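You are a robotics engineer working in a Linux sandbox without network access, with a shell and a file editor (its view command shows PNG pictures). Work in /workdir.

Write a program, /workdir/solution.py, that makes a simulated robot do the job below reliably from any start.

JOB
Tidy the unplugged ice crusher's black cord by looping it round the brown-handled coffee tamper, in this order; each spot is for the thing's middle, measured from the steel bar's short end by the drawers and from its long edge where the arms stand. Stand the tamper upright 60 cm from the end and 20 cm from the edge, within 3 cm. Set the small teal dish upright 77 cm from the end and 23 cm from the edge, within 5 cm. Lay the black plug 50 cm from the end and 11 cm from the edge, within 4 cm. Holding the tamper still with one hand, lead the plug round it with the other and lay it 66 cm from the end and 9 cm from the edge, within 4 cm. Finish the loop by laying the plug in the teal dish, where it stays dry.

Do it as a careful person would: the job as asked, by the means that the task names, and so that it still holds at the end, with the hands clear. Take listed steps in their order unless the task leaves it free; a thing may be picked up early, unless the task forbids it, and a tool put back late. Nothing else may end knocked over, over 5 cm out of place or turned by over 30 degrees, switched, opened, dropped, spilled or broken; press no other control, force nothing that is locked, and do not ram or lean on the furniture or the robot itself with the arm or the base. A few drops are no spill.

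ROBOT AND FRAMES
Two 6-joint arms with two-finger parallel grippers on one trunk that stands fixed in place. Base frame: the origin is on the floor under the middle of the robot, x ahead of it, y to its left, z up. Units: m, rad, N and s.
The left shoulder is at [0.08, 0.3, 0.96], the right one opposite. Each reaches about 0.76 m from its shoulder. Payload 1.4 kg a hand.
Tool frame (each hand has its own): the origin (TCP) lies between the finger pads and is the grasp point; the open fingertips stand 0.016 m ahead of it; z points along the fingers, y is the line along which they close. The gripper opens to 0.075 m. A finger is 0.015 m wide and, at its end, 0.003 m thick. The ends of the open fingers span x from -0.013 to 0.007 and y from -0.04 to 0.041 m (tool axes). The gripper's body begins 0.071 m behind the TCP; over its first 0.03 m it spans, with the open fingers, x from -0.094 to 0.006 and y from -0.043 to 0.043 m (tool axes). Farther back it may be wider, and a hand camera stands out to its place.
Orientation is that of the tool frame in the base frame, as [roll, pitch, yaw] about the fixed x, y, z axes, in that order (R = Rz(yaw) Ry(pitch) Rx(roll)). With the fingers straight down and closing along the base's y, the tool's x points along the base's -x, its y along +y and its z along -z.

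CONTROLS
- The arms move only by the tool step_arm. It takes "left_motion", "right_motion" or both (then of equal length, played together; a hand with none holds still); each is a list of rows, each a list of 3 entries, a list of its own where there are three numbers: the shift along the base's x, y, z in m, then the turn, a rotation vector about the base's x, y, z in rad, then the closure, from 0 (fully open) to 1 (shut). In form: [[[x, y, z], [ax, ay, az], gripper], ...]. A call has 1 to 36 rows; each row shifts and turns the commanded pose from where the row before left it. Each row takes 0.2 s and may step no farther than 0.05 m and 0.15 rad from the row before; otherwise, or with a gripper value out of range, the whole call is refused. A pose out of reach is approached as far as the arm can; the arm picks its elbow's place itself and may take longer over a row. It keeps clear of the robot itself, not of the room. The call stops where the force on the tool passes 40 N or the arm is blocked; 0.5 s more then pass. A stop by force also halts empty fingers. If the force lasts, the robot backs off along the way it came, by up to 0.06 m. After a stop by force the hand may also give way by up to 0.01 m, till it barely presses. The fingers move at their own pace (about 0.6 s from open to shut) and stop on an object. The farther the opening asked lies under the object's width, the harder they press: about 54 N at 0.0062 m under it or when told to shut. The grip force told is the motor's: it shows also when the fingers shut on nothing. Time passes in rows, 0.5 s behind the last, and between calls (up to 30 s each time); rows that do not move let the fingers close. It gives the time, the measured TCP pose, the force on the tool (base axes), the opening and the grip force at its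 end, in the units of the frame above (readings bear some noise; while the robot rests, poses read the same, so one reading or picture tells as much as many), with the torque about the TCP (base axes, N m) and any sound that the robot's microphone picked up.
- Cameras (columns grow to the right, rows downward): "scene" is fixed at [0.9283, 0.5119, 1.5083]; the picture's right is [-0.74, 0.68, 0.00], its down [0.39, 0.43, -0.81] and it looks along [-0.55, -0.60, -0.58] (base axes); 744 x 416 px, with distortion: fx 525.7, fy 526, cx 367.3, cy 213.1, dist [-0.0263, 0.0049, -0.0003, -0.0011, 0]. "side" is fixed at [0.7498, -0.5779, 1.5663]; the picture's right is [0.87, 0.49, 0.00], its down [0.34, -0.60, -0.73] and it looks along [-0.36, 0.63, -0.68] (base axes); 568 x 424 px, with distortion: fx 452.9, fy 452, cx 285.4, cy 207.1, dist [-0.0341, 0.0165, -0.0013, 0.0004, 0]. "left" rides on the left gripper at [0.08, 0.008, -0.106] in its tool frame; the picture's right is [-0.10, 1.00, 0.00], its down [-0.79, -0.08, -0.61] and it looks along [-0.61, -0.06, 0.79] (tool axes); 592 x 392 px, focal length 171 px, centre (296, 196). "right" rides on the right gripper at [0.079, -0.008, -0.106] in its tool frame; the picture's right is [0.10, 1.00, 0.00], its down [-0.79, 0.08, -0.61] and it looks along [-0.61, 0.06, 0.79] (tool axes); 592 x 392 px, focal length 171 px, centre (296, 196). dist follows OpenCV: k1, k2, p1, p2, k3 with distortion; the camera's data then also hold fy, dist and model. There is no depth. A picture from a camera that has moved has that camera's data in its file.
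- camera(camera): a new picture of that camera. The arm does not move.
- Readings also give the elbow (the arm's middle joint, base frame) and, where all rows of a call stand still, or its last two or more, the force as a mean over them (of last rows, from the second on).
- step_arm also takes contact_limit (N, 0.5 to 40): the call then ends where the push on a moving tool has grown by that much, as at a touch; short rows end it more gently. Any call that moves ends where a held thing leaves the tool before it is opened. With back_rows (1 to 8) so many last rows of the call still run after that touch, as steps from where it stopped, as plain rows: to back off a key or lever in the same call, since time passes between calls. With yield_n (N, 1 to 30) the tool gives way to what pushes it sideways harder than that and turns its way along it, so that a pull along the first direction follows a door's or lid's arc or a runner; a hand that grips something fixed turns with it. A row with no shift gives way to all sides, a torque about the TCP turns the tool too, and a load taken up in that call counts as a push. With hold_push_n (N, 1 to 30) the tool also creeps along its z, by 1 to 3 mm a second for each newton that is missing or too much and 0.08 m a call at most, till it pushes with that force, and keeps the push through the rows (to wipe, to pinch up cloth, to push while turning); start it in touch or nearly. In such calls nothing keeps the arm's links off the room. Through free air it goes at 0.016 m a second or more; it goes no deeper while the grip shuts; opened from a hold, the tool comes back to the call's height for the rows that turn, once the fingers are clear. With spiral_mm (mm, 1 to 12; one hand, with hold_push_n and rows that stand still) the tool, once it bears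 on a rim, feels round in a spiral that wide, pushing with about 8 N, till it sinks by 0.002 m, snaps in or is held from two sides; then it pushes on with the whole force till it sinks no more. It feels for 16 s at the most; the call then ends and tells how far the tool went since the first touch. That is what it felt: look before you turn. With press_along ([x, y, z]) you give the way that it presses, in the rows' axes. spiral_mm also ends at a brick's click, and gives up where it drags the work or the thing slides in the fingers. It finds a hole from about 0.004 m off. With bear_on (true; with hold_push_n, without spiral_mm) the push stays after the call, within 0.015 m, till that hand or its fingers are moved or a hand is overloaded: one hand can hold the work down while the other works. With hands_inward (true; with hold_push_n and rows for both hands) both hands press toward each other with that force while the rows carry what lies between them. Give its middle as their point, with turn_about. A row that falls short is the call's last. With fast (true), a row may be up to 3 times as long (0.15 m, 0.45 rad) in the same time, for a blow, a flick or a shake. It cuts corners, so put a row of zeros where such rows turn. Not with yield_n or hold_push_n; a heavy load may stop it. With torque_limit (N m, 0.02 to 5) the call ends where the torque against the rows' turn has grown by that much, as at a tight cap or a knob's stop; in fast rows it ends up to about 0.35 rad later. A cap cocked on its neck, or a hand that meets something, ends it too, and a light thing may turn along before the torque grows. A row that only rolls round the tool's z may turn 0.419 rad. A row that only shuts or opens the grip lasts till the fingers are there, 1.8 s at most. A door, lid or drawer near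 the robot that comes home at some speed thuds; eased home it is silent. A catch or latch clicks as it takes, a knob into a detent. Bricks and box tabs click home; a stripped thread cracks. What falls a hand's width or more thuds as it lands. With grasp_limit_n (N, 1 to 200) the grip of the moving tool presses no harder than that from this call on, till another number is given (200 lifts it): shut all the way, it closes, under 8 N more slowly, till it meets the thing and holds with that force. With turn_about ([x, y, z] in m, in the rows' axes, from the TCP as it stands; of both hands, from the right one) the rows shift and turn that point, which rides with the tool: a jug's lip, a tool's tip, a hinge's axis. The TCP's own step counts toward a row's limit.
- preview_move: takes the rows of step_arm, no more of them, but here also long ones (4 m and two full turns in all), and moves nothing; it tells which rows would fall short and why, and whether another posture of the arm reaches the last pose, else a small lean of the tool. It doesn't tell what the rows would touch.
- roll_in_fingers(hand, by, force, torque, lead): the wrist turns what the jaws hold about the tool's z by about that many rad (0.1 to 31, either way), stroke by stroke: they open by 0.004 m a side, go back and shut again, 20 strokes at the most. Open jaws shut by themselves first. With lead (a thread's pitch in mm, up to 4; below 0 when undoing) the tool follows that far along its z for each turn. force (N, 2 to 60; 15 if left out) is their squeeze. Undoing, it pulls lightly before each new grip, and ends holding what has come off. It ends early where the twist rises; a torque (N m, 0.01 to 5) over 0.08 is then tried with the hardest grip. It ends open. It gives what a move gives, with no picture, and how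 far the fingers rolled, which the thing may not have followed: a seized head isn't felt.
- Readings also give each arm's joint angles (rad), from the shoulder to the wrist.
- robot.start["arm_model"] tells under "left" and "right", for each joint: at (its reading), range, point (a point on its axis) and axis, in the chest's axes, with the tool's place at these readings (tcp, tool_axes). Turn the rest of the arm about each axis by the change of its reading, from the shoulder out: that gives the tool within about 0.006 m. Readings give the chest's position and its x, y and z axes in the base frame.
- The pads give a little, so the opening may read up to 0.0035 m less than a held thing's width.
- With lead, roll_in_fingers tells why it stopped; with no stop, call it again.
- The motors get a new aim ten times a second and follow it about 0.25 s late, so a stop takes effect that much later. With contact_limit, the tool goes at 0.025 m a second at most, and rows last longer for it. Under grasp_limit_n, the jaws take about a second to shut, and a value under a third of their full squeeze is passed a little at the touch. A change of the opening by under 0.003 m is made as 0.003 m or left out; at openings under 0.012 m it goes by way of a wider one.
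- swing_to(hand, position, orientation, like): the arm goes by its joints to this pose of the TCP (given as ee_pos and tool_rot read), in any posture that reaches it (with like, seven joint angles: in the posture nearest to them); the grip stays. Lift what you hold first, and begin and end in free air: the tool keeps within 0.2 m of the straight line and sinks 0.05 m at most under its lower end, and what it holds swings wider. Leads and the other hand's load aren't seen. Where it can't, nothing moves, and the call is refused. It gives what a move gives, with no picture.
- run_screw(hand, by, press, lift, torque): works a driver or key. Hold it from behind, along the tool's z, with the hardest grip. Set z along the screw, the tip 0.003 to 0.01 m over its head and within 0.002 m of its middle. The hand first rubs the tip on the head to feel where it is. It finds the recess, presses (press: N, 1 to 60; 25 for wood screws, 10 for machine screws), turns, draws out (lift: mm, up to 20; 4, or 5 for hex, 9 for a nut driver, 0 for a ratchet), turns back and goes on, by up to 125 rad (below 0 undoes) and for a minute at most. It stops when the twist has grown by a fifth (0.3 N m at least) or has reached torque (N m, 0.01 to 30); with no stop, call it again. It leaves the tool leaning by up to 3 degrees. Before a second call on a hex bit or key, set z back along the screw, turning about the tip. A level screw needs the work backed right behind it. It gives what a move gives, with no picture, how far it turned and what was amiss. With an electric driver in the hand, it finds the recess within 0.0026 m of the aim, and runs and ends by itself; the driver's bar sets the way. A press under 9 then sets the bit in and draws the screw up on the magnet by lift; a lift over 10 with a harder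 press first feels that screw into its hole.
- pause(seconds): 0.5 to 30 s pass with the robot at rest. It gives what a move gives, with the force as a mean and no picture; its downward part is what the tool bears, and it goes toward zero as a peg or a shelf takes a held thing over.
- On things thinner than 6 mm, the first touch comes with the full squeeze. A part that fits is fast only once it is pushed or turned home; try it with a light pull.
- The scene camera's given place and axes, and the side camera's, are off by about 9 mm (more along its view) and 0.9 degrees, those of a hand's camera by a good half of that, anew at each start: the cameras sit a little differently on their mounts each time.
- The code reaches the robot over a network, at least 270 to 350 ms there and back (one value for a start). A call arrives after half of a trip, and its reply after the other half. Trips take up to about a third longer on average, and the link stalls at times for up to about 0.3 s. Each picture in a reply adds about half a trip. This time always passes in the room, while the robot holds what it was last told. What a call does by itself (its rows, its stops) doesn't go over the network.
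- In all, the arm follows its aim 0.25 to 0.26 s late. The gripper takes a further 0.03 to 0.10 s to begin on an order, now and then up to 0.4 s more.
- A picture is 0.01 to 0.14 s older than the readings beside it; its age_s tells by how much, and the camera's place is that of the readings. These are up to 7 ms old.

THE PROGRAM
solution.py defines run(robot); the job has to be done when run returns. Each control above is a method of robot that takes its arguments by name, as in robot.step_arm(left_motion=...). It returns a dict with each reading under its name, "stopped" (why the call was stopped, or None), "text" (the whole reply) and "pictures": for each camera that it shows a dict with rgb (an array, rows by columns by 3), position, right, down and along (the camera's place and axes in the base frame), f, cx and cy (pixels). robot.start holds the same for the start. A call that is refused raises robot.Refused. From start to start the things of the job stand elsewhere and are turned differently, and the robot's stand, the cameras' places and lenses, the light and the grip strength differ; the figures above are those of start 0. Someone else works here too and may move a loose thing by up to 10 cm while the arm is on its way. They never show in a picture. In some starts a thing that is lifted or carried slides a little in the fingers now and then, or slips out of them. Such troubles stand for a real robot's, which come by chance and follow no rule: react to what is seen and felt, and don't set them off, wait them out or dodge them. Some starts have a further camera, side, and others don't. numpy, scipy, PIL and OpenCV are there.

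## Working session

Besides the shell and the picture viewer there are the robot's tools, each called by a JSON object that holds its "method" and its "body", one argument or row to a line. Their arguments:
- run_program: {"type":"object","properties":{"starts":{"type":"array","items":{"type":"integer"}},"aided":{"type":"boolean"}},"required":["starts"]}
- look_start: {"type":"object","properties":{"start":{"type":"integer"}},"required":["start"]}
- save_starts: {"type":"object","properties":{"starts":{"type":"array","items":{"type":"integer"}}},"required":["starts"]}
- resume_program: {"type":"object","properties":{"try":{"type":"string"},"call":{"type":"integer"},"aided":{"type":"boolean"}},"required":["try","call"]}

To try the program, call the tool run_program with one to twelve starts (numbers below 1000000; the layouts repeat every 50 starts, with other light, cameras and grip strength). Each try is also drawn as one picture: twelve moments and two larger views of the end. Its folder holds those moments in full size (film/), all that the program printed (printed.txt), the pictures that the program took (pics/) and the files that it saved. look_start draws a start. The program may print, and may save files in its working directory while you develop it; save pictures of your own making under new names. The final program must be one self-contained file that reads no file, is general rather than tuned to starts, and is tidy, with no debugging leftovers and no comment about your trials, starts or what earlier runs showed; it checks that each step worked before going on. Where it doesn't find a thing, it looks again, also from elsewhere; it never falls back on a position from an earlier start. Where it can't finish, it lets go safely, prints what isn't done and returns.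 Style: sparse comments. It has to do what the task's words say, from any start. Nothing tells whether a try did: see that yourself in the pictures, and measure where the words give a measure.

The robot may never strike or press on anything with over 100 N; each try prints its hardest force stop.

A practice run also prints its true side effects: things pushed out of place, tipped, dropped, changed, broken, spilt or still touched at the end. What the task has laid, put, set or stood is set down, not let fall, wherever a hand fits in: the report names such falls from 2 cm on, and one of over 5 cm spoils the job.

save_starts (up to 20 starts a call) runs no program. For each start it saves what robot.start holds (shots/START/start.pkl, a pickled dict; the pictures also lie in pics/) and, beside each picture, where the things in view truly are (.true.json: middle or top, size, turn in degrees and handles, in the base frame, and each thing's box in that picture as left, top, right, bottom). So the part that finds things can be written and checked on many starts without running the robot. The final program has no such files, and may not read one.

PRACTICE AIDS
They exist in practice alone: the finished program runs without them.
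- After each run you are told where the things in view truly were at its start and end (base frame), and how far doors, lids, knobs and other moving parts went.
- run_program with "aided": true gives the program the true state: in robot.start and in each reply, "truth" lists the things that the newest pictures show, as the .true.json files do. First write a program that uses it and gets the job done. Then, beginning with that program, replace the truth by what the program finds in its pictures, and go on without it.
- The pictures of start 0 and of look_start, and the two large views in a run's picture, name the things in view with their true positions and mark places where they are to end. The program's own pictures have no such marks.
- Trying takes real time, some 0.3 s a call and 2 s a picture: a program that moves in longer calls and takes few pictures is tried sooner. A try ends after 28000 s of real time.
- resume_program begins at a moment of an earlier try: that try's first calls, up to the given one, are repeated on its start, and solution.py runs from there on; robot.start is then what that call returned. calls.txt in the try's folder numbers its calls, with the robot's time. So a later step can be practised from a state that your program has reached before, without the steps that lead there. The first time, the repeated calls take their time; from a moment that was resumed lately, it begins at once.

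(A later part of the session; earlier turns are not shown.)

```bash
cd /workdir; cat src/a_head.py src/b_world.py src/c_arm.py
```

```text
"""Loop the ice crusher's cord round the tamper and lay its plug in the dish."""
from dataclasses import dataclass, field

import cv2
import numpy as np
from scipy import ndimage, optimize, sparse
from scipy.sparse import csgraph
from scipy.spatial import distance
from scipy.spatial.transform import Rotation

TOP = 0.9
UP = np.array([0.0, 0.0, 1.0])
OPEN = 0.075
SIDES = ("left", "right")

# Spots as (from the long edge, from the short end).
TAMPER_SPOT, DISH_SPOT = (0.20, 0.60), (0.23, 0.77)
FIRST_SPOT, SECOND_SPOT = (0.11, 0.50), (0.09, 0.66)
# The bar's fronts stand 2 cm proud of its top; spots are measured from between the two.
PROUD = 0.015


class Trouble(Exception):
    pass


class Slipped(Trouble):
    pass


class Displaced(Trouble):
    pass


def unit(v):
    return v / np.maximum(np.linalg.norm(v, axis=-1, keepdims=True), 1e-9)


def wrap(angle):
    return (angle + np.pi) % (2 * np.pi) - np.pi


def turn(vector):
    vector = np.asarray(vector, float)
    return Rotation.from_rotvec(vector.reshape(-1, 3)).as_matrix().reshape(vector.shape + (3,))


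def yawed(angle):
    return turn(np.multiply.outer(angle, UP))


def heading(angle):
    return np.stack([np.cos(angle), np.sin(angle), np.zeros_like(angle)], -1)


def apply(R, v):
    return np.einsum("...ij,...j->...i", R, v)


def pointing(azimuth, tilt):
    """Tool axes with the fingers tilted from straight down toward an azimuth, closing level."""
    return yawed(azimuth) @ turn(np.multiply.outer(tilt, [0, -1, 0])) @ np.diag([-1.0, 1, -1])


def bearing(v):
    return np.arctan2(v[..., 1], v[..., 0])


def grid(*axes):
    return np.stack(np.meshgrid(*axes, indexing="ij"), -1).reshape(-1, len(axes))


def apart(a, b):
    return np.linalg.norm((np.asarray(a) - b)[..., :2], axis=-1)


# ---------------------------------------------------------------- what stands on the bar

# Radius and height; width in the grip, and the opening that lets go.
SIZES = {"tamper": (0.0275, 0.088, 0.036, OPEN), "dish": (0.045, 0.037, 0.004, 0.035),
         "plug": (0.027, 0.045, 0.036, 0.06), "jigger": (0.024, 0.086, 0, 0)}
CRUSHER = np.array([0.25, 0.19, 0.32])
DISH_FLOOR = 0.007
# The cord's length, where it leaves the crusher's front, and how far from the plug's middle it ends.
CORD, OUTLET, RELIEF = 0.415, np.array([-0.005, -0.07, 0.05]), 0.031


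@dataclass
class Thing:
    name: str
    at: np.ndarray
    score: float = 1.0
    middle: np.ndarray = None
    axes: np.ndarray = None
    twist: float = None

    def __post_init__(self):
        self.radius, self.height, self.held, self.release = SIZES[self.name]


@dataclass
class World:
    lip: float = 0.3
    end: float = None
    crusher: np.ndarray = None
    things: dict = field(default_factory=dict)
    cord: np.ndarray = None

    def spot(self, measures):
        return np.array([self.lip - PROUD + measures[0], self.end + measures[1], TOP])

    def measures(self, at):
        return (at - self.spot((0, 0)))[..., :2]

    @property
    def anchor(self):
        return self.crusher + OUTLET

    def tethered(self, at, twists):
        """The nearest places that the cord lets the plug have at these twists."""
        out = (at + RELIEF * heading(twists) - self.anchor) * [1, 1, 0]
        bend = np.abs(twists - bearing(-out))
        reach = CORD - 0.016 - 0.022 * (bend - np.sin(bend))
        return at - unit(out) * np.maximum(apart(out, 0) - reach, 0)[:, None]

    def room(self, centres, radii, touching=(), exempt=0):
        """Distance of balls from the things; the first `exempt` balls may touch those named."""
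        room = np.full(centres.shape[:-1], 0.1)
        for thing in self.things.values():
            gap = np.hypot(np.maximum(apart(centres, thing.at) - thing.radius, 0),
                           np.maximum(centres[..., 2] - thing.at[2] - thing.height, 0)) - radii
            if thing.name in touching:
                gap[..., :exempt] = 0.1
                gap += 0.01
            room = np.minimum(room, gap)
        if self.crusher is not None:
            outside = np.abs(centres - self.crusher - CRUSHER * [0.5, 0, 0.5]) - CRUSHER / 2
            room = np.minimum(room, np.linalg.norm(np.maximum(outside, 0), axis=-1) - radii)
        return room

    def sweep(self, thing, track, into=()):
        """A cost for carrying a thing's foot along this track."""
        cost = 0.0
        for other in self.things.values():
            if other.name not in (thing.name, *into):
                gap = apart(track, other.at) - thing.radius - other.radius
                gap = np.maximum(gap, track[:, 2] - other.at[2] - other.height)
                if gap.min() < min(0.004, gap[0] - 0.002, gap[-1] - 0.002):
                    return np.inf
                cost += 6 * (np.maximum(1 - gap / 0.03, 0) ** 2).mean()
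        return cost

    def on_cord(self, thing, centres, radii):
        return 0.0


# ---------------------------------------------------------------- arms

FINGER_BALLS = np.array([(-0.003, 0.002, 0.008, 0.008), (-0.008, 0.005, -0.012, 0.013),
                         (-0.014, 0.011, -0.038, 0.02), (-0.012, 0.016, -0.06, 0.02),
                         (-0.045, 0.01, -0.058, 0.02), (-0.075, 0.01, -0.066, 0.017)])
HAND_BALLS = np.array([(x, y, -0.088, 0.027) for x in (-0.018, -0.07) for y in (-0.025, 0.025)]
                      + [(-0.044, 0, -0.125, 0.036), (-0.044, 0, -0.166, 0.045), (0.015, 0, -0.12, 0.013),
                         (0.045, 0, -0.12, 0.013), (0.086, -0.01, -0.114, 0.02), (0.086, 0.01, -0.114, 0.02)])
TIPS = 4
CAMERA = np.array([0.08, 0, -0.106])


class Arm:
    """Kinematics in true poses; `skew` and `shift` tell how these differ from the readings."""

    def __init__(self, side, model, chest):
        used = [i for i, axis in enumerate(model["axis"]) if any(axis)]
        self.side = side
        self.at, self.limits = np.array(model["at"])[used], np.array(model["range"])[used]
        self.points, self.axes = np.array(model["point"])[used] + chest, unit(np.array(model["axis"])[used])
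        self.tcp = np.array(model["tcp"]) + chest
        self.tool = Rotation.from_matrix(np.transpose(model["tool_axes"])).as_matrix()
        at, axes = self.points, self.axes
        wrist = at[5] + axes[5] * ((at[4] - at[5]) @ axes[5])
        self.base, self.wrist = at[0], (wrist - self.tcp) @ self.tool
        self.links = np.linalg.norm([at[2] - at[1], at[3] - at[2], wrist - at[3]], axis=1)
        self.signs = np.sign([axes[0, 2], -1, -1, -1, axes[4] @ np.cross(self.tool[:, 2], axes[1]),
                              axes[5] @ self.tool[:, 2]])
        self.zero = self._chain(self.tcp, self.tool)[0]
        self.skew, self.shift = np.eye(3), np.zeros(3)
        self.closure = 0.0
        self.read = None
        self.width = OPEN

    def _chain(self, p, R):
        wrist, along = p + R @ self.wrist, R[..., 2]
        out = unit((wrist - self.base) * [1, 1, 0])
        across = np.cross(UP, out)
        sideways = (along * across).sum(-1)
        down = unit(along - sideways[..., None] * across)
        knuckle = wrist - self.links[2] * down
        shoulder = np.r_[self.base[:2], self.points[1, 2]] + apart(self.points[1], self.base) * out
        run, rise = ((knuckle - shoulder) * out).sum(-1), (knuckle - shoulder)[..., 2]
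        span, (a, b) = np.hypot(run, rise), self.links[:2]
        upper = np.arctan2(rise, run) + np.arccos(np.clip((a * a + span ** 2 - b * b) / (2 * a * span), -1, 1))
        bend = -np.arccos(np.clip((span ** 2 - a * a - b * b) / (2 * a * b), -1, 1))
        back = np.cross(across, down)
        angles = np.stack([np.arctan2(out[..., 1], out[..., 0]), upper, bend,
                           np.arctan2(down[..., 2], (down * out).sum(-1)) - upper - bend,
                           np.arcsin(np.clip(sideways, -1, 1)),
                           np.arctan2(-(R[..., 1] * back).sum(-1), (R[..., 0] * back).sum(-1))], -1)
        elbow = shoulder + a * (np.cos(upper)[..., None] * out + np.sin(upper)[..., None] * UP)
        return angles, a + b - span, elbow, knuckle, wrist - 0.065 * back

    def to_true(self, p, R):
        return p + R @ self.shift, R @ self.skew

    def to_read(self, p, R):
        R = R @ self.skew.T
        return p - R @ self.shift, R

    @property
    def pose(self):
        return self.to_true(*self.read)

    def joints(self, p, R):
        """Joint angles, and the room left to the limits of reach in metres (negative: out of reach)."""
        angles, slack = self._chain(*self.to_read(p, R))[:2]
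        middle = self.limits.mean(1)
        q = middle + wrap(self.at + self.signs * (angles - self.zero) - middle)
        room = np.minimum(q - self.limits[:, 0], self.limits[:, 1] - q).min(-1)
        return q, np.minimum(slack - 0.005, 0.08 * (room - 0.08))

    def pose_at(self, q):
        p, R = self.tcp, self.tool
        for i in reversed(range(6)):
            step = turn(np.multiply.outer(q[..., i] - self.at[i], self.axes[i]))
            p, R = self.points[i] + apply(step, p - self.points[i]), step @ R
        return self.to_true(p, R)

    def balls(self, p, R, width):
        """Balls that cover hand and forearm, the fingertips first."""
        fingers = np.repeat(FINGER_BALLS + [0, width / 2, 0, 0], 2, 0)
        fingers[::2, 1] *= -1
        hand = np.vstack([fingers, HAND_BALLS])
        elbow, knuckle, motor = self._chain(*self.to_read(p, R))[2:]
        limb = np.stack([motor] + [knuckle + t * (elbow - knuckle) for t in np.linspace(0, 1, 5)], -2)
        centres = np.concatenate([p[..., None, :] + np.einsum("...ij,nj->...ni", R, hand[:, :3]), limb], -2)
        return centres, np.r_[hand[:, 3], 0.045, np.full(5, 0.05)]

    def outward(self, reach, azimuth, z, tilt):
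        azimuth = np.radians(azimuth)
        return np.r_[self.base[:2], z] + reach * heading(azimuth), pointing(azimuth, np.radians(tilt))
```

```bash
cd /workdir; cat src/d_plan.py
```

```text
# ---------------------------------------------------------------- planning

ARMS_APART = 0.01
SPINS = np.radians(np.arange(-260, 141, 10))


@dataclass
class Grasps:
    """Candidate tool poses at a thing."""
    p: np.ndarray
    R: np.ndarray
    cost: np.ndarray
    opening: float

    def __getitem__(self, index):
        return Grasps(self.p[index], self.R[index], self.cost[index], self.opening)


@dataclass
class Move:
    cost: float
    p: np.ndarray
    R: np.ndarray
    opening: float
    spins: np.ndarray = None
    track: np.ndarray = None
    marks: list = None

    def part(self, first, last):
        return self.p[first:last + 1], self.R[first:last + 1]


def aimed(closing, most_askew, tilts):
    """Tool axes that close about along a line, with how far each is askew of it."""
    azimuth, tilt = np.radians(grid(np.arange(-180, 180, 6), tilts)).T
    along = pointing(azimuth, tilt)[..., 2][(tilt > 0) | (azimuth == 0)]
    askew = np.abs(np.arcsin(np.clip(along @ closing, -1, 1)))
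    along, askew = along[askew < most_askew], askew[askew < most_askew]
    y = unit(closing - along * (along @ closing)[:, None])
    R = np.stack([np.cross(y, along), y, along], -1)
    return np.concatenate([R, R * [-1, -1, 1]]), np.tile(askew, 2)


def tamper_grasps(tamper, height=0.068, rolls=(0,)):
    azimuth, tilt, roll = np.radians(grid(np.arange(-110, 111, 4), np.arange(14, 80, 4), rolls)).T
    R = pointing(azimuth, tilt) @ yawed(roll)
    return Grasps(np.tile(tamper.at + height * UP, (len(R), 1)), R, (tilt - 0.8) ** 2 + 3 * roll ** 2, OPEN)


def dish_grasps(dish):
    found = []
    for out in heading(np.radians(np.arange(0, 360, 10))):
        down = unit(-0.017 * out - 0.037 * UP)
        R, askew = aimed(unit(0.037 * out - 0.017 * UP), 0.35, np.arange(15, 66, 3))
        lean = np.arccos(np.clip(R[..., 2] @ down, -1, 1))
        p = np.tile(dish.at + 0.0435 * out + 0.037 * UP + 0.006 * down, (len(R), 1))
        found.append([a[lean < 0.75] for a in (p, R, 12 * askew ** 2 + 2 * lean ** 2)])
    return Grasps(*map(np.concatenate, zip(*found)), 0.04)


def plug_grasps(plug):
    found = []
    for axis, penalty in ((0, 0.0), (2, 0.6), (1, 2.5)):
        closing = plug.axes[:, axis]
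        if abs(closing[2]) < 0.6:
            R, askew = aimed(closing, 0.6, np.arange(0, 60, 4))
            p = plug.middle - 0.002 * R[..., 2]
            dip = 0.016 * -R[:, 2, 2] + 0.04 * np.abs(R[:, 2, 1]) + 0.01 * np.abs(R[:, 2, 0])
            p[:, 2] = np.maximum(p[:, 2], TOP + 0.004 + dip)
            found.append((p, R, penalty + 5 * askew ** 2 + 0.5 * (1 + R[:, 2, 2]) + 60 * (p[:, 2] - plug.middle[2])))
    return Grasps(*map(np.concatenate, zip(*found)), OPEN)


def backed_off(p, R, by=0.065):
    return p + by * unit(0.5 * UP - R[..., 2]), R


def line(start, end, count):
    t = np.linspace(0, 1, count)[:, None]
    swing = Rotation.from_matrix(end[1] @ start[1].T).as_rotvec()
    return start[0] + t * (end[0] - start[0]), turn(t * swing) @ start[1]


def swings(R):
    return Rotation.from_matrix(R[1:] @ R[:-1].transpose(0, 2, 1)).as_rotvec()


class Planner:
    def __init__(self, world, arms):
        self.world, self.arms = world, arms

    def gaps(self, arm, p, R, width, touching=(), other=None):
        """Room between the arm and the bar's top, and between the arm and all else."""
        centres, radii = arm.balls(p, R, width)
        world = self.world
        off_edge = np.maximum(world.lip - 0.02 - centres[..., 0], 0)
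        floor = np.hypot(off_edge, np.maximum(centres[..., 2] - TOP, 0)) - radii
        floor[..., TIPS:] -= 0.005
        rest = world.room(centres, radii, touching, 3 * TIPS)
        mate = self.arms.get(SIDES[arm.side == "left"])
        if mate is None:
            return floor.min(-1), rest.min(-1)
        near, size = mate.balls(*(other or mate.pose), mate.width)
        flat = centres.reshape(-1, 3)
        close = np.linalg.norm(flat - near.mean(0), axis=1) < 0.4
        between = np.full(len(flat), 0.1)
        if close.any():
            between[close] = (distance.cdist(flat[close], near) - size).min(1) - ARMS_APART
        between = between.reshape(centres.shape[:-1]) - radii
        return floor.min(-1), np.minimum(rest, between).min(-1)

    def strain(self, arm, p, R, width, touching=(), other=None):
        """A cost for standing at these poses; infinite where the arm can't."""
        reach = arm.joints(p, R)[1]
        cost = np.full(reach.shape, np.inf)
        ok = reach > 0
        if ok.any():
            floor, rest = self.gaps(arm, p[ok], R[ok], width, touching, other)
            tight = 3 * np.maximum(1 - rest / 0.03, 0) ** 2 + np.maximum(1 - reach[ok] / 0.015, 0) ** 2
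            cost[ok] = np.where((floor > -0.001) & (rest > -0.003), tight, np.inf)
        return cost

    def feasible(self, arm, thing, grasps, keep=250):
        grasps = grasps[arm.joints(grasps.p, grasps.R)[1] > 0]
        grasps.cost = (grasps.cost + self.strain(arm, grasps.p, grasps.R, grasps.opening, (thing.name,))
                       + 0.3 * self.strain(arm, *backed_off(grasps.p, grasps.R), grasps.opening, (thing.name,))
                       + self.world.on_cord(thing, *arm.balls(grasps.p, grasps.R, grasps.opening)))
        order = np.argsort(grasps.cost)
        order = order[np.isfinite(grasps.cost[order])]
        return grasps[order[::max(1, len(order) // (4 * keep))][:4 * keep]]

    def carry(self, thing, grasp, goal, spin, bow, lift=0.015):
        """Tool poses from the grasp to the goal: up, across on a bow, down."""
        t = np.linspace(0, 1, 17)
        travel = goal - thing.at
        track = thing.at + np.outer(t, travel) + np.outer(bow * 4 * t * (1 - t), np.cross(UP, unit(travel))) + lift * UP
        track = np.vstack([thing.at, track, goal])
        spun = yawed(spin * np.r_[0, t, 1])
        return track + apply(spun, grasp[0] - thing.at), spun @ grasp[1], track

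    def transfer(self, arm, thing, grasps, goal):
        """The cheapest grasp and carry that bring a round thing to the goal."""
        grasps = self.feasible(arm, thing, grasps)
        touching = (thing.name,)
        index, spin = grid(np.arange(len(grasps.p)), np.radians(np.arange(-96, 97, 8))).T
        index = index.astype(int)
        p, R = goal + apply(yawed(spin), grasps.p[index] - thing.at), yawed(spin) @ grasps.R[index]
        cost = np.where(arm.joints(p, R)[1] > 0, grasps.cost[index] + 0.1 * spin ** 2, np.inf)
        order = np.argsort(cost)[:min(np.isfinite(cost).sum(), 4000)]
        cost = (cost[order] + self.strain(arm, p[order], R[order], thing.release, touching)
                + 0.3 * self.strain(arm, *backed_off(p[order], R[order]), thing.release, touching))
        best = None
        for k in np.argsort(cost)[:60]:
            if not np.isfinite(cost[k]) or best and cost[k] > best.cost:
                break
            i = index[order[k]]
            for rank, bow in enumerate((0, 0.04, -0.04, 0.09, -0.09)):
                *path, track = self.carry(thing, (grasps.p[i], grasps.R[i]), goal, spin[order[k]], bow)
                total = (cost[k] + 0.1 * rank + self.strain(arm, *path, thing.held, touching).mean()
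                         + self.world.sweep(thing, track))
                if np.isfinite(total) and (best is None or total < best.cost):
                    best = Move(total, *path, grasps.opening)
        return best

    def eased(self, arm, plug, grasps, place, live):
        """Poses that hold the plug over a place after each turn, leaning it where reach demands, and that lean."""
        i, j = np.nonzero(live)
        middle = (place + plug.middle - plug.at)[j]
        spun = yawed(SPINS)[j]
        offset, R = apply(spun, grasps.p[i] - plug.middle), spun @ grasps.R[i]
        tilt = np.interp(apart(middle, arm.base), [0.3, 0.45, 0.58, 0.66], [0.1, 0.3, 0.65, 0.85])
        easy = pointing(bearing(middle - arm.base), tilt)[..., 2]
        full = unit(np.cross(R[..., 2], easy)) * np.arccos(np.clip((R[..., 2] * easy).sum(-1, keepdims=True), -1, 1))
        poses = np.zeros(live.shape + (3,)), np.zeros(live.shape + (3, 3)), np.zeros(live.shape)
        best, k = np.full(len(i), -np.inf), np.arange(len(i))
        for share in (0, 0.2, 0.4, 0.65, 0.9):
            leant, lean = turn(share * full[k]), share * np.linalg.norm(full[k], axis=1)
            rise = np.minimum(2 * lean, 1) * max(TOP + 0.032 - plug.middle[2], 0.003)
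            trial = middle[k] + apply(leant, offset[k]) + rise[:, None] * UP, leant @ R[k], lean
            reach = arm.joints(*trial[:2])[1]
            better = reach > np.where(best[k] > 0, best[k] + 0.004, best[k])
            for kept, new in zip(poses, trial):
                kept[i[k[better]], j[k[better]]] = new[better]
            best[k[better]] = reach[better]
            k = k[best[k] < 0.011]
            if not len(k):
                break
        return poses

    def endings(self, arm, plug, row, touching):
        """Grasps on the plug, and what it costs to let go at this row's place after each turn."""
        grasps = self.feasible(arm, plug, plug_grasps(plug), 150)
        live = np.tile(np.abs(SPINS - row[3] / 2) < np.abs(row[3] / 2) + 0.9, (len(grasps.p), 1))
        if not live.any():
            return grasps, None, None, np.full(live.shape, np.inf)
        p, R, lean = self.eased(arm, plug, grasps, self.world.tethered(row[:3], plug.twist + SPINS), live)
        cost = np.where(live, row[4] * (SPINS - row[3]) ** 2 + 6 * lean ** 2, np.inf)
        for back, weight in ((0, 1), (0.065, 0.3)):
            live = np.isfinite(cost)
            cost[live] += weight * self.strain(arm, *backed_off(p[live], R[live], back), plug.release, touching)
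        return grasps, p, R, cost

    def lead(self, arm, plug, way, into=()):
        """The cheapest grasp and turns that take the plug along rows of (place, wished turn, weight of the wish)."""
        counts = np.maximum(np.linalg.norm(np.diff(way[:, :3], axis=0), axis=1) / 0.025, np.abs(np.diff(way[:, 3])) / 0.4)
        marks = np.r_[0, np.cumsum(np.maximum(np.ceil(counts), 1))].astype(int)
        rows = np.stack([np.interp(np.arange(marks[-1] + 1), marks, column) for column in way.T], 1)
        touching = ("plug", *into)
        grasps, _, _, ending = self.endings(arm, plug, way[-1], touching)
        promise = grasps.cost + ending.min(1)
        order = np.argsort(promise)[:np.isfinite(promise).sum()]
        if not len(order):
            return None
        order = order[np.unique((np.linspace(0, 1, 70) ** 2 * (len(order) - 1)).astype(int))]
        grasps = grasps[order]
        total = np.where(SPINS == 0, grasps.cost[:, None], np.inf)
        change = np.abs(SPINS[:, None] - SPINS)
        change = np.where(change < 0.55, 0.3 * change ** 2, np.inf)
        trace = []
        for k, row in enumerate(rows[1:], 1):
            options = total[:, None] + (change if 1 < k < marks[-1] else np.where(change > 0, np.inf, 0))
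            total = options.min(2) + row[4] * (SPINS - row[3]) ** 2
            live = total < total.min() + 15
            if not live.any():
                return None
            places = self.world.tethered(row[:3], plug.twist + SPINS) if k > 1 else np.tile(row[:3], (len(SPINS), 1))
            p, R, lean = self.eased(arm, plug, grasps, places, live)
            total[~live] = np.inf
            total[live] += 0.3 * self.strain(arm, p[live], R[live], plug.held, touching) + 0.4 * lean[live] ** 2
            trace.append((options.argmin(2), p, R, places, lean))
        total += ending[order]
        if not np.isfinite(total).any():
            return None
        i, j = np.unravel_index(total.argmin(), total.shape)
        steps = []
        for came, p, R, places, lean in reversed(trace):
            steps.insert(0, (p[i, j], R[i, j], SPINS[j], places[j], lean[i, j]))
            j = came[i, j]
        p, R, spins, track, lean = map(np.array, zip((grasps.p[i], grasps.R[i], 0, plug.at, 0), *steps))
        NOTE("twists", np.degrees(plug.twist + spins[marks]).round(), "lean", np.degrees(lean[marks]).round(), total.min())  #DEV
        return Move(total.min(), p, R, OPEN, spins, track, marks)

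    def poke(self, arm, tips, mates):
        """Poses that put the shut fingertips on these points, clear of the other arm at its poses."""
        leans = np.radians(grid(np.arange(-40, 31, 10), np.arange(21, 56, 3)))
        R = pointing(bearing(tips - arm.base)[:, None] + leans[:, 0], np.broadcast_to(leans[:, 1], (len(tips), len(leans))))
        p = tips[:, None] - 0.016 * R[..., 2] - 0.007 * R[..., 0, None][..., 2, :] * UP
        change = 12 * ((leans[:, None] - leans) ** 2).sum(-1)
        total, trace = np.zeros(len(leans)), []
        for k in range(len(tips)):
            reach = arm.joints(p[k], R[k])[1]
            gap = self.gaps(arm, p[k], R[k], 0, other=(mates[0][k], mates[1][k]))[1]
            trace.append((total + change).argmin(1))
            total = ((total + change).min(1) + leans[:, 1] + 0.5 * np.abs(leans[:, 0] + 0.15) + 100 * np.maximum(0.028 - gap, 0)
                     + 60 * np.maximum(0.025 - reach, 0) + np.where((reach > 0) & (gap > -0.003), 0, np.inf))
        if not np.isfinite(total).any():
            raise Trouble("there is no room to bend the cord")
        index = [total.argmin()]
        for came in reversed(trace[1:]):
            index.insert(0, came[index[0]])
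        p, R = p[np.arange(len(tips)), index], R[np.arange(len(tips)), index]
        NOTE("poke", np.degrees(leans[index]).T.round(), np.array([self.gaps(arm, p[k], R[k], 0, other=(mates[0][k], mates[1][k]))[1] for k in range(len(p))]))  #DEV
        return p, R

    def hold(self, arm, tamper, mate, row):
        """The grasp on the tamper that leaves the other arm room to lay the plug at this row's place."""
        grasps = tamper_grasps(tamper, 0.073, (-60, -45, -30, -15, 0, 15, 30))
        grasps.p -= 0.006 * grasps.R[..., 2]
        grasps.cost *= 0.1
        grasps = self.feasible(arm, tamper, grasps, 150)
        plug = self.world.things["plug"]
        takes, p, R, cost = Planner(self.world, {}).endings(mate, plug, row, ("plug",))
        cost += takes.cost[:, None]
        live = cost < cost.min(initial=1e3) + 3.5
        if not live.any() or not len(grasps.p):
            return None
        step = max(1, live.sum() // 250)
        mine, sizes = arm.balls(grasps.p, grasps.R, tamper.held)
        theirs, radii = mate.balls(p[live][::step], R[live][::step], plug.release)
        gap = np.array([(distance.cdist(mine.reshape(-1, 3), balls) - radii).min(1) for balls in theirs])
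        gap = (gap.reshape(len(theirs), -1, len(sizes)) - sizes).min(2)
        total = cost[live][::step, None] + 150 * np.maximum(0.04 - gap, 0) + 0.5 * grasps.cost
        k = total.min(0).argmin()
        NOTE("hold gap", gap[total[:, k].argmin(), k], grasps.R[k, :, 2])  #DEV
        return Move(total[:, k].min(), grasps.p[k:k + 1], grasps.R[k:k + 1], OPEN)

    def vantage(self, arm, at, far=0.27, aside=0.0):
        """A pose from which the hand's camera looks steeply down on a place, past the fingers."""
        swing, steep, off = np.radians(grid(np.arange(-60, 61, 15), np.arange(15, 66, 5), np.arange(4, 25, 4))).T
        azimuth = bearing(at - arm.base) + swing
        R = pointing(azimuth, steep - off)
        p = at - far * pointing(azimuth, steep)[..., 2] - apply(R, CAMERA)
        cost = self.strain(arm, p, R, OPEN) + 2 * steep + 6 * (off - 0.2) ** 2 + (swing - aside) ** 2
        cost += 100 * np.maximum(TOP + 0.1 - p[:, 2], 0)
        if np.isfinite(cost.min()) or far > 0.6:
            return p[cost.argmin()], R[cost.argmin()]
        return self.vantage(arm, at, far + 0.06, aside)

    def route(self, arm, p, R):
        """A free path by the joints to this pose, by way of up to two other postures."""
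        start, end = arm.joints(*arm.pose)[0], arm.joints(p, R)[0]
        ends = arm.pose_at(np.array([start, end]))
        floor, rest = (gap.min() for gap in self.gaps(arm, *ends, arm.width))
        rng = np.random.default_rng(0)
        t = np.linspace(0, 1, 10)[:-1, None, None]
        best = (np.inf, None)
        for spread, count in ((0, 1), (0.2, 120), (0.45, 200)):
            raised = np.array([0, -0.6, 0, 0, 0, 0]) * spread
            noise = spread * (rng.normal(size=(count, 6)) + 0.5 * rng.normal(size=(2, count, 6))) + raised
            share = rng.uniform(0, 0.35, (count, 1))
            knots = [start, start + share * (end - start) + noise[0], end - share * (end - start) + noise[1], end]
            knots = [np.broadcast_to(np.clip(k, *arm.limits.T), (count, 6)) for k in knots]
            q = np.concatenate([a + t * (b - a) for a, b in zip(knots, knots[1:])] + [knots[-1][None]])
            path = arm.pose_at(q)
            below, around = self.gaps(arm, *path, arm.width)
            back, reach = arm.joints(*path)
            steps = np.linalg.norm(np.diff(path[0], axis=0), axis=-1)
            squeeze = np.maximum(1 - np.minimum(below, around) / 0.035, 0) ** 2
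            cost = (steps * (1 + 12 * squeeze[1:])).sum(0) + 0.04 * np.linalg.norm(np.diff(q, axis=0), axis=-1).sum(0)
            ok = ((below.min(0) > min(floor - 0.002, 0.008)) & (around.min(0) > min(rest - 0.002, 0.012))
                  & (reach.min(0) > min(reach[0, 0], reach[-1, 0], 0) - 0.001) & (np.abs(back - q).max((0, 2)) < 0.05))
            cost[~ok] = np.inf
            k = cost.argmin()
            if cost[k] < best[0]:
                best = cost[k], (path[0][:, k], path[1][:, k])
            if best[1] is not None and (spread > 0 or squeeze.max() < 0.05):
                return best[1]
        raise Trouble(f"the {arm.side} arm has no free way")


# ---------------------------------------------------------------- moving

class Rig:
    def __init__(self, robot):
        self.robot = robot
        chest = np.array(robot.start["chest position"])
        self.arms = {side: Arm(side, robot.start["arm_model"][side], chest) for side in SIDES}
        self.note(robot.start)

    def note(self, reply):
        for side, arm in self.arms.items():
            arm.read = (np.array(reply[f"{side}_ee_pos"]),
                        Rotation.from_euler("xyz", reply[f"{side}_tool_rot"]).as_matrix())
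            arm.width = reply[f"{side}_gripper_width"]
        return reply

    def send(self, rows, **options):
        reply = self.note(self.robot.step_arm(**{f"{arm.side}_motion": rows[arm] for arm in rows}, **options))
        for arm in rows: LOG("step", arm.side, len(rows[arm]), reply)  #DEV
        return reply["stopped"]

    def together(self, paths, speed, **options):
        """Runs arms along true poses in step, at so many metres a row; tells why it stopped early, if it did."""
        knots, effort = {}, 1e-6
        for arm, path in paths.items():
            p, R = arm.to_read(*path)
            p, R = np.vstack([arm.read[0], p]), np.concatenate([arm.read[1][None], R])
            knots[arm] = p, R, swings(R)
            effort = np.maximum(effort, np.maximum(np.linalg.norm(np.diff(p, axis=0), axis=1) / speed,
                                                   np.linalg.norm(swings(R), axis=1) / min(0.13, 6 * speed)))
        clock = np.r_[0, np.cumsum(effort)]
        at = np.interp(np.linspace(0, clock[-1], int(np.ceil(clock[-1])) + 1), clock, np.arange(len(clock)))
        k = np.minimum(at.astype(int), len(effort) - 1)
        t = (at - k)[:, None]
        rows, aims = {}, {}
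        for arm, (p, R, swing) in knots.items():
            aims[arm] = p[k] + t * (p[k + 1] - p[k])
            rows[arm] = [[shift.tolist(), swung.tolist(), arm.closure]
                         for shift, swung in zip(np.diff(aims[arm], axis=0), swings(turn(t * swing[k]) @ R[k]))]
        for first in range(0, len(at) - 1, 36):
            stopped = self.send({arm: rows[arm][first:first + 36] for arm in rows}, **options)
            if stopped:
                return stopped
            if first + 37 < len(at) and any(np.linalg.norm(arm.read[0] - aims[arm][first + 36]) > 0.03 for arm in rows):
                return "fell short"
        return None

    def follow(self, arm, path, speed, **options):
        return self.together({arm: path}, speed, **options)

    def straight(self, arm, p, R, speed=0.012, within=0.003, tries=3):
        for _ in range(tries):
            stopped = self.follow(arm, line(arm.pose, (p, R), 2), speed)
            if stopped or np.linalg.norm(arm.pose[0] - p) < within:
                return stopped
        return None

    def fingers(self, arm, opening, force=200):
        arm.closure = float(np.clip(1 - opening / OPEN, 0, 1))
        self.send({arm: [[[0, 0, 0], [0, 0, 0], arm.closure]] * 3}, grasp_limit_n=force)

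    def picture(self, camera):
        reply = self.robot.camera(camera=camera)
        LOG("pic", camera, 0, reply)  #DEV
        return reply["pictures"][camera]
```

```bash
cd /workdir; cat src/g_job.py
```

```text
# ---------------------------------------------------------------- the job

TRAVEL, CARRY, CREEP = 0.035, 0.013, 0.008
HANDOVER = (0.06, 0.75)
REST = (0.09, 0.58)
AIMS = {"tamper": (TAMPER_SPOT, 0.017), "dish": ((0.222, 0.778), 0.028)}


class Job:
    def __init__(self, robot):
        self.rig = Rig(robot)
        self.left, self.right = (self.rig.arms[side] for side in SIDES)
        self.world = World()
        self.things = self.world.things
        self.plan = Planner(self.world, self.rig.arms)
        self.eyes = Eyes(self.rig, self.world)

    def go(self, arm, p, R):
        for _ in range(3):
            if not self.rig.follow(arm, self.plan.route(arm, p, R), TRAVEL):
                return
        raise Trouble(f"the {arm.side} arm is blocked")

    def home(self, arm):
        self.go(arm, *arm.outward(0.27, 10 if arm is self.left else -10, 1.1, 28))

    def find(self, arm, name):
        self.eyes.look(arm, name)
        return self.things[name]

    def take(self, arm, name, planner, force=200):
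        """Grips a thing as the planner says, after a close look, and gives the planned move."""
        for _ in range(6):
            thing = self.things[name]
            move = planner(thing)
            if move is None:
                raise Trouble(f"the {arm.side} hand can't move the {name}")
            NOTE("plan", name, arm.side, move.cost, "tilt", np.degrees(np.arccos(-move.R[0, 2, 2])), "y", move.R[0, :, 1])  #DEV
            self.go(arm, *backed_off(move.p[0], move.R[0]))
            if apart(self.find(arm, name).at, thing.at) > 0.006:
                continue
            self.rig.fingers(arm, move.opening)
            self.rig.straight(arm, *backed_off(move.p[0], move.R[0], 0.03), tries=1)
            self.rig.straight(arm, move.p[0], move.R[0])
            self.rig.fingers(arm, 0, force)
            self.rig.picture(arm.side)  #DEV
            if arm.width > 0.4 * thing.held:
                move.p = move.p + arm.pose[0] - move.p[0]
                return move
            print("missed", name, arm.width)  #DEV
            self.release(arm, move.opening)
            self.find(arm, name)
        raise Trouble(f"the {name} could not be gripped")

    def release(self, arm, opening, rise=0.0):
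        self.rig.fingers(arm, opening)
        p, R = arm.pose
        self.rig.follow(arm, (np.array([p + rise * UP, backed_off(p, R)[0] + rise * UP]), np.array([R, R])), CARRY)
        self.rig.fingers(arm, OPEN)

    def carry(self, arm, name, path):
        stopped = self.rig.follow(arm, path, CARRY) or self.rig.straight(arm, path[0][-1], path[1][-1], tries=1)
        if stopped: print("carry", stopped)  #DEV
        if arm.width < 0.4 * self.things[name].held:
            raise Slipped(f"the {name} slipped")

    def put(self, arm, name, move, first=0, rise=0.0):
        thing = self.things[name]
        try:
            if first == 0:
                self.rig.straight(arm, move.p[1], move.R[1], tries=1)
            self.carry(arm, name, move.part(first + 1, len(move.p) - 2))
            self.rig.straight(arm, move.p[-1] - 0.002 * UP, move.R[-1], CREEP, tries=2)
        except Slipped:
            pass
        SEE("down")  #DEV
        self.release(arm, min(OPEN, arm.width + thing.release - thing.held), rise)
        if name == "plug":
            thing.twist += move.spins[-1]
        return self.find(arm, name)

    def shift(self, arm, name, goal):
        def planner(thing):
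            grasps = tamper_grasps(thing) if name == "tamper" else dish_grasps(thing)
            return self.plan.transfer(arm, thing, grasps, goal)
        return self.put(arm, name, self.take(arm, name, planner))

    def row(self, place, lift, wish, weight):
        """A point on the plug's way: where, how high, the cord's wished heading there, and the weight of that wish."""
        return np.r_[self.world.spot(place) + lift * UP, np.radians(wish) - self.things["plug"].twist, weight]

    def leading(self, arm, *ways, floor=0.0, into=()):
        """A planner for the first of these ways that the arm can go."""
        def planner(plug):
            for way in ways:
                rows = [self.row(*point) for point in way + [(way[-1][0], floor, *way[-1][2:])]]
                move = self.plan.lead(arm, plug, np.array([np.r_[plug.at, 0, 0], np.r_[plug.at[:2], rows[0][2], 0, 0]] + rows), into)
                if move:
                    return move
                NOTE("way fails")  #DEV
            return None
        return planner

    def lay(self, arm, *ways):
        return self.put(arm, "plug", self.take(arm, "plug", self.leading(arm, *ways)))

    def misplaced(self, name):
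        return apart(self.things[name].at, self.world.spot(AIMS[name][0])) > AIMS[name][1]

    def stand(self, name):
        for _ in range(4):
            if not self.misplaced(name):
                return
            self.shift(self.left, name, self.world.spot(AIMS[name][0]))
        raise Trouble(f"the {name} is not on its spot")

    def park_tamper(self):
        world, tamper = self.world, self.things["tamper"]
        places = world.spot((0, 0)) + grid(np.arange(0.08, 0.3, 0.02), np.arange(0.8, 1.1, 0.02), [0])
        cost = (apart(places, tamper.at) + 0.5 * apart(places, world.spot(TAMPER_SPOT))
                + 5 * np.maximum(0.13 - apart(places, self.things["dish"].at), 0)
                + 5 * np.maximum(0.19 - apart(places, world.spot(HANDOVER)), 0)
                + 5 * np.maximum(0.26 - apart(places, world.spot(TAMPER_SPOT)), 0)
                + 3 * np.maximum(apart(places, self.left.base) - 0.6, 0))
        self.shift(self.left, "tamper", places[cost.argmin()])
        self.home(self.left)

    def stretching(self):
        taut = self.world.measures(self.world.anchor + (CORD + RELIEF) * heading(np.radians(163)))
        way = [(taut, 0.02, -45, 1), ((0.13, 0.61), 0.02, -70, 0.6)]
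        rest = [(REST, 0.015, -60, 0.6)]
        return self.leading(self.left, way + [((0.16, 0.57), 0.02, -70, 0.2)] + rest, way + rest,
                            [way[0], ((0.08, 0.6), 0.02, -70, 0.6)] + rest)

    def unwinding(self, arm):
        """A planner that pulls the cord out, turns the plug against its curl and lays it between the arms."""
        def planner(plug):
            twist, (depth, along) = np.degrees(plug.twist), self.world.measures(plug.at)
            most, wish = (max(twist - 230, -60), max(twist - 170, -30)) if twist > -30 else (max(twist, -30),) * 2
            if along > 0.58:
                way = [(-0.08, 0.66 if arm is self.left else 0.58)] * 2
            elif twist > 40:
                way = [(0.14, 0.41)] * int(depth > 0.2 and twist > 200) + [(0.02, 0.47), (-0.1, 0.52), (-0.1, 0.56)]
            else:
                way = [(0.04, 0.6)]
            way = [(place, 0.025, most, 0.3) for place in way] + [(HANDOVER, 0.022, wish, 0.3)]
            return self.leading(arm, way)(plug)
        return planner

    def hand_over(self):
        for attempt in range(7):
            plug = self.things["plug"]
            if plug.twist < np.radians(80 + 12 * attempt) and self.stretching()(plug):
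                if self.world.measures(plug.at)[1] > 0.58:
                    return
            TAG(f"hand{attempt}")  #DEV
            moves = {arm: self.unwinding(arm)(plug) for arm in (self.right, self.left)[:1 + (attempt > 0)]}
            arm = min(moves, key=lambda arm: moves[arm].cost if moves[arm] else np.inf)
            self.put(arm, "plug", self.take(arm, "plug", self.unwinding(arm)))
            SEE()  #DEV
            self.go(arm, *self.eyes.vantage(arm, self.world.spot((0.14, 0.66))));self.rig.picture(arm.side)  #DEV
            self.home(arm)
        raise Trouble("the cord could not be unwound")

    def bend_cord(self):
        """The left hand holds the plug while the right presses the cord into a bight round the tamper's spot."""
        left, right, rig, anchor = self.left, self.right, self.rig, self.world.anchor
        move = self.take(left, "plug", self.stretching())
        plug, (taut, bent) = self.things["plug"], move.marks[2:4]
        self.carry(left, "plug", move.part(1, taut))
        SEE("taut")  #DEV
        index = np.r_[taut, taut:bent + 1, bent]
        ends = (move.track + RELIEF * heading(plug.twist + move.spins))[index]
        span, near, far = apart(ends, anchor), 0.21, np.linspace(0.19, 0.18, len(index))
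        angle = np.arccos(np.clip((near ** 2 + span ** 2 - far ** 2) / (2 * near * span), -1, 1))
        tips = anchor + near * heading(bearing(ends - anchor) + angle)
        tips[0] = anchor + near * heading(bearing(ends[0] - anchor) - 0.35)
        tips[-1] += 0.05 * unit(unit(anchor - tips[-1]) + unit(ends[-1] - tips[-1]))
        tips[:, 2] = TOP
        del self.things["plug"]
        p, R = self.plan.poke(right, tips, (move.p[index], move.R[index]))
        rig.fingers(right, 0, 10)
        self.go(right, p[0] + 0.07 * UP, R[0])
        rig.straight(right, p[0] + 0.025 * UP, R[0], tries=1)
        aim = p[0] - 0.014 * UP
        rig.straight(right, aim, R[0], CREEP, tries=1)
        NOTE("over", right.pose[0][2] - aim[2])  #DEV
        rig.straight(right, right.pose[0] + max(right.pose[0][2] - aim[2] - 0.004, 0) * UP, R[0], CREEP, tries=1)
        p[:, 2] += right.pose[0][2] - p[0, 2]
        stopped = rig.together({right: (p[1:-1], R[1:-1]), left: move.part(taut, bent)}, 0.011)
        NOTE("lag", right.pose[0] - p[-2], left.pose[0] - move.p[bent], stopped)  #DEV
        SEE("push")  #DEV
        rig.straight(right, right.pose[0] + p[-1] - p[-2] + 0.01 * UP, R[-1], tries=1)
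        self.release(right, 0, 0.04)
        self.home(right)
        self.things["plug"] = plug
        self.put(left, "plug", move, bent)
        self.home(left)

    def lay_at(self, spot, aim, ways):
        for _ in range(3):
            plug = self.lay(self.right, *ways(aim))
            miss = self.world.measures(plug.at) - spot
            SEE()  #DEV
            if np.linalg.norm(miss) < 0.03:
                return
            aim = aim - np.clip(0.4 * miss, -0.02, 0.02)
        print("not within")

    def lay_first(self):
        def ways(aim):
            return [[(over, 0.015, -50, 0.05), (aim, 0.012, -50, 0.3)] for over in ((0.225, 0.435), (0.2, 0.44), (0.16, 0.46))]
        self.lay_at(FIRST_SPOT, np.array([0.115, 0.495]), ways)

    def hold_tamper(self, aims):
        """Takes hold of the tamper; gives the first aim for the plug at which both hands have room."""
        chosen = None

        def planner(tamper):
            nonlocal chosen
            if self.misplaced("tamper"):
                raise Displaced("the tamper is not on its spot")
            holds = [(self.plan.hold(self.left, tamper, self.right, self.row(aim, 0, -65, 1.5)), aim, rank)
                     for rank, aim in enumerate(aims)]
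            hold, chosen, _ = min((h for h in holds if h[0]), key=lambda h: h[0].cost + 1.2 * h[2], default=(None,) * 3)
            return hold

        for _ in range(3):
            self.stand("tamper")
            try:
                self.take(self.left, "tamper", planner, 20)
                return np.array(chosen)
            except Displaced:
                print("displaced")  #DEV
                continue
        raise Trouble("the tamper could not be held")

    def lead_round(self):
        def ways(aim):
            start = [((0.085, 0.58), 0.012, -60, 0.1)] * int(self.world.measures(self.things["plug"].at)[1] < 0.56)
            return [start + detour + [(aim, 0.012, -65, 0.5)] for detour in ([(aim + (-0.05, 0.01), 0.012, -60, 0.1)], [])]
        aim = self.hold_tamper([(0.078, 0.664), (0.07, 0.653), (0.072, 0.64)])
        NOTE("aim", aim)  #DEV
        self.lay_at(SECOND_SPOT, aim, ways)
        self.home(self.right)
        self.release(self.left, OPEN)

    def lay_in_dish(self):
        self.find(self.left, "plug")
        way = [((0.15, 0.75), 0.045, -70, 0.2), (self.world.measures(self.things["dish"].at), 0.045, -60, 0.3)]
        move = self.take(self.left, "plug", self.leading(self.left, way, floor=DISH_FLOOR + 0.008, into=("dish",)))
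        self.put(self.left, "plug", move, rise=0.025)

    def run(self):
        world, left, right = self.world, self.left, self.right
        for arm in (left, right):
            p, R = arm.pose
            self.rig.straight(arm, np.r_[p[:2], max(0.97, p[2])], R, TRAVEL, tries=1)
            self.go(arm, *arm.outward(0.3, -10 if arm is left else 0, 1.11, 30))
        self.eyes.look(left)
        self.eyes.look(right)
        TAG("start"); SEE()  #DEV
        self.go(right, *self.eyes.vantage(right, 0.6 * self.things["plug"].at + 0.4 * world.spot((0.25, 0.55))));self.rig.picture("right")  #DEV
        self.home(right)  #DEV
        TAG("park")  #DEV
        self.park_tamper()
        self.hand_over()
        TAG("bend")  #DEV
        self.bend_cord()
        self.go(right, *self.eyes.vantage(right, world.spot((0.19, 0.5))));self.rig.picture("right");self.home(right)  #DEV
        self.eyes.look(right)
        SEE()  #DEV
        TAG("tamper")  #DEV
        self.stand("tamper")
        TAG("dish")  #DEV
        self.stand("dish")
        self.home(left)
        self.eyes.look(left)
        TAG("S3")  #DEV
        self.lay_first()
        TAG("S4")  #DEV
        self.home(right)
        self.eyes.look(right)
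        self.lead_round()
        TAG("S5")  #DEV
        self.lay_in_dish()
        self.home(left)
        self.eyes.look(left)
        self.eyes.look(right)
        SEE()  #DEV


def run(robot):
    try:
        Job(robot).run()
    except Trouble as trouble:
        print("Not done:", trouble)
    finally: DUMP()  #DEV
```

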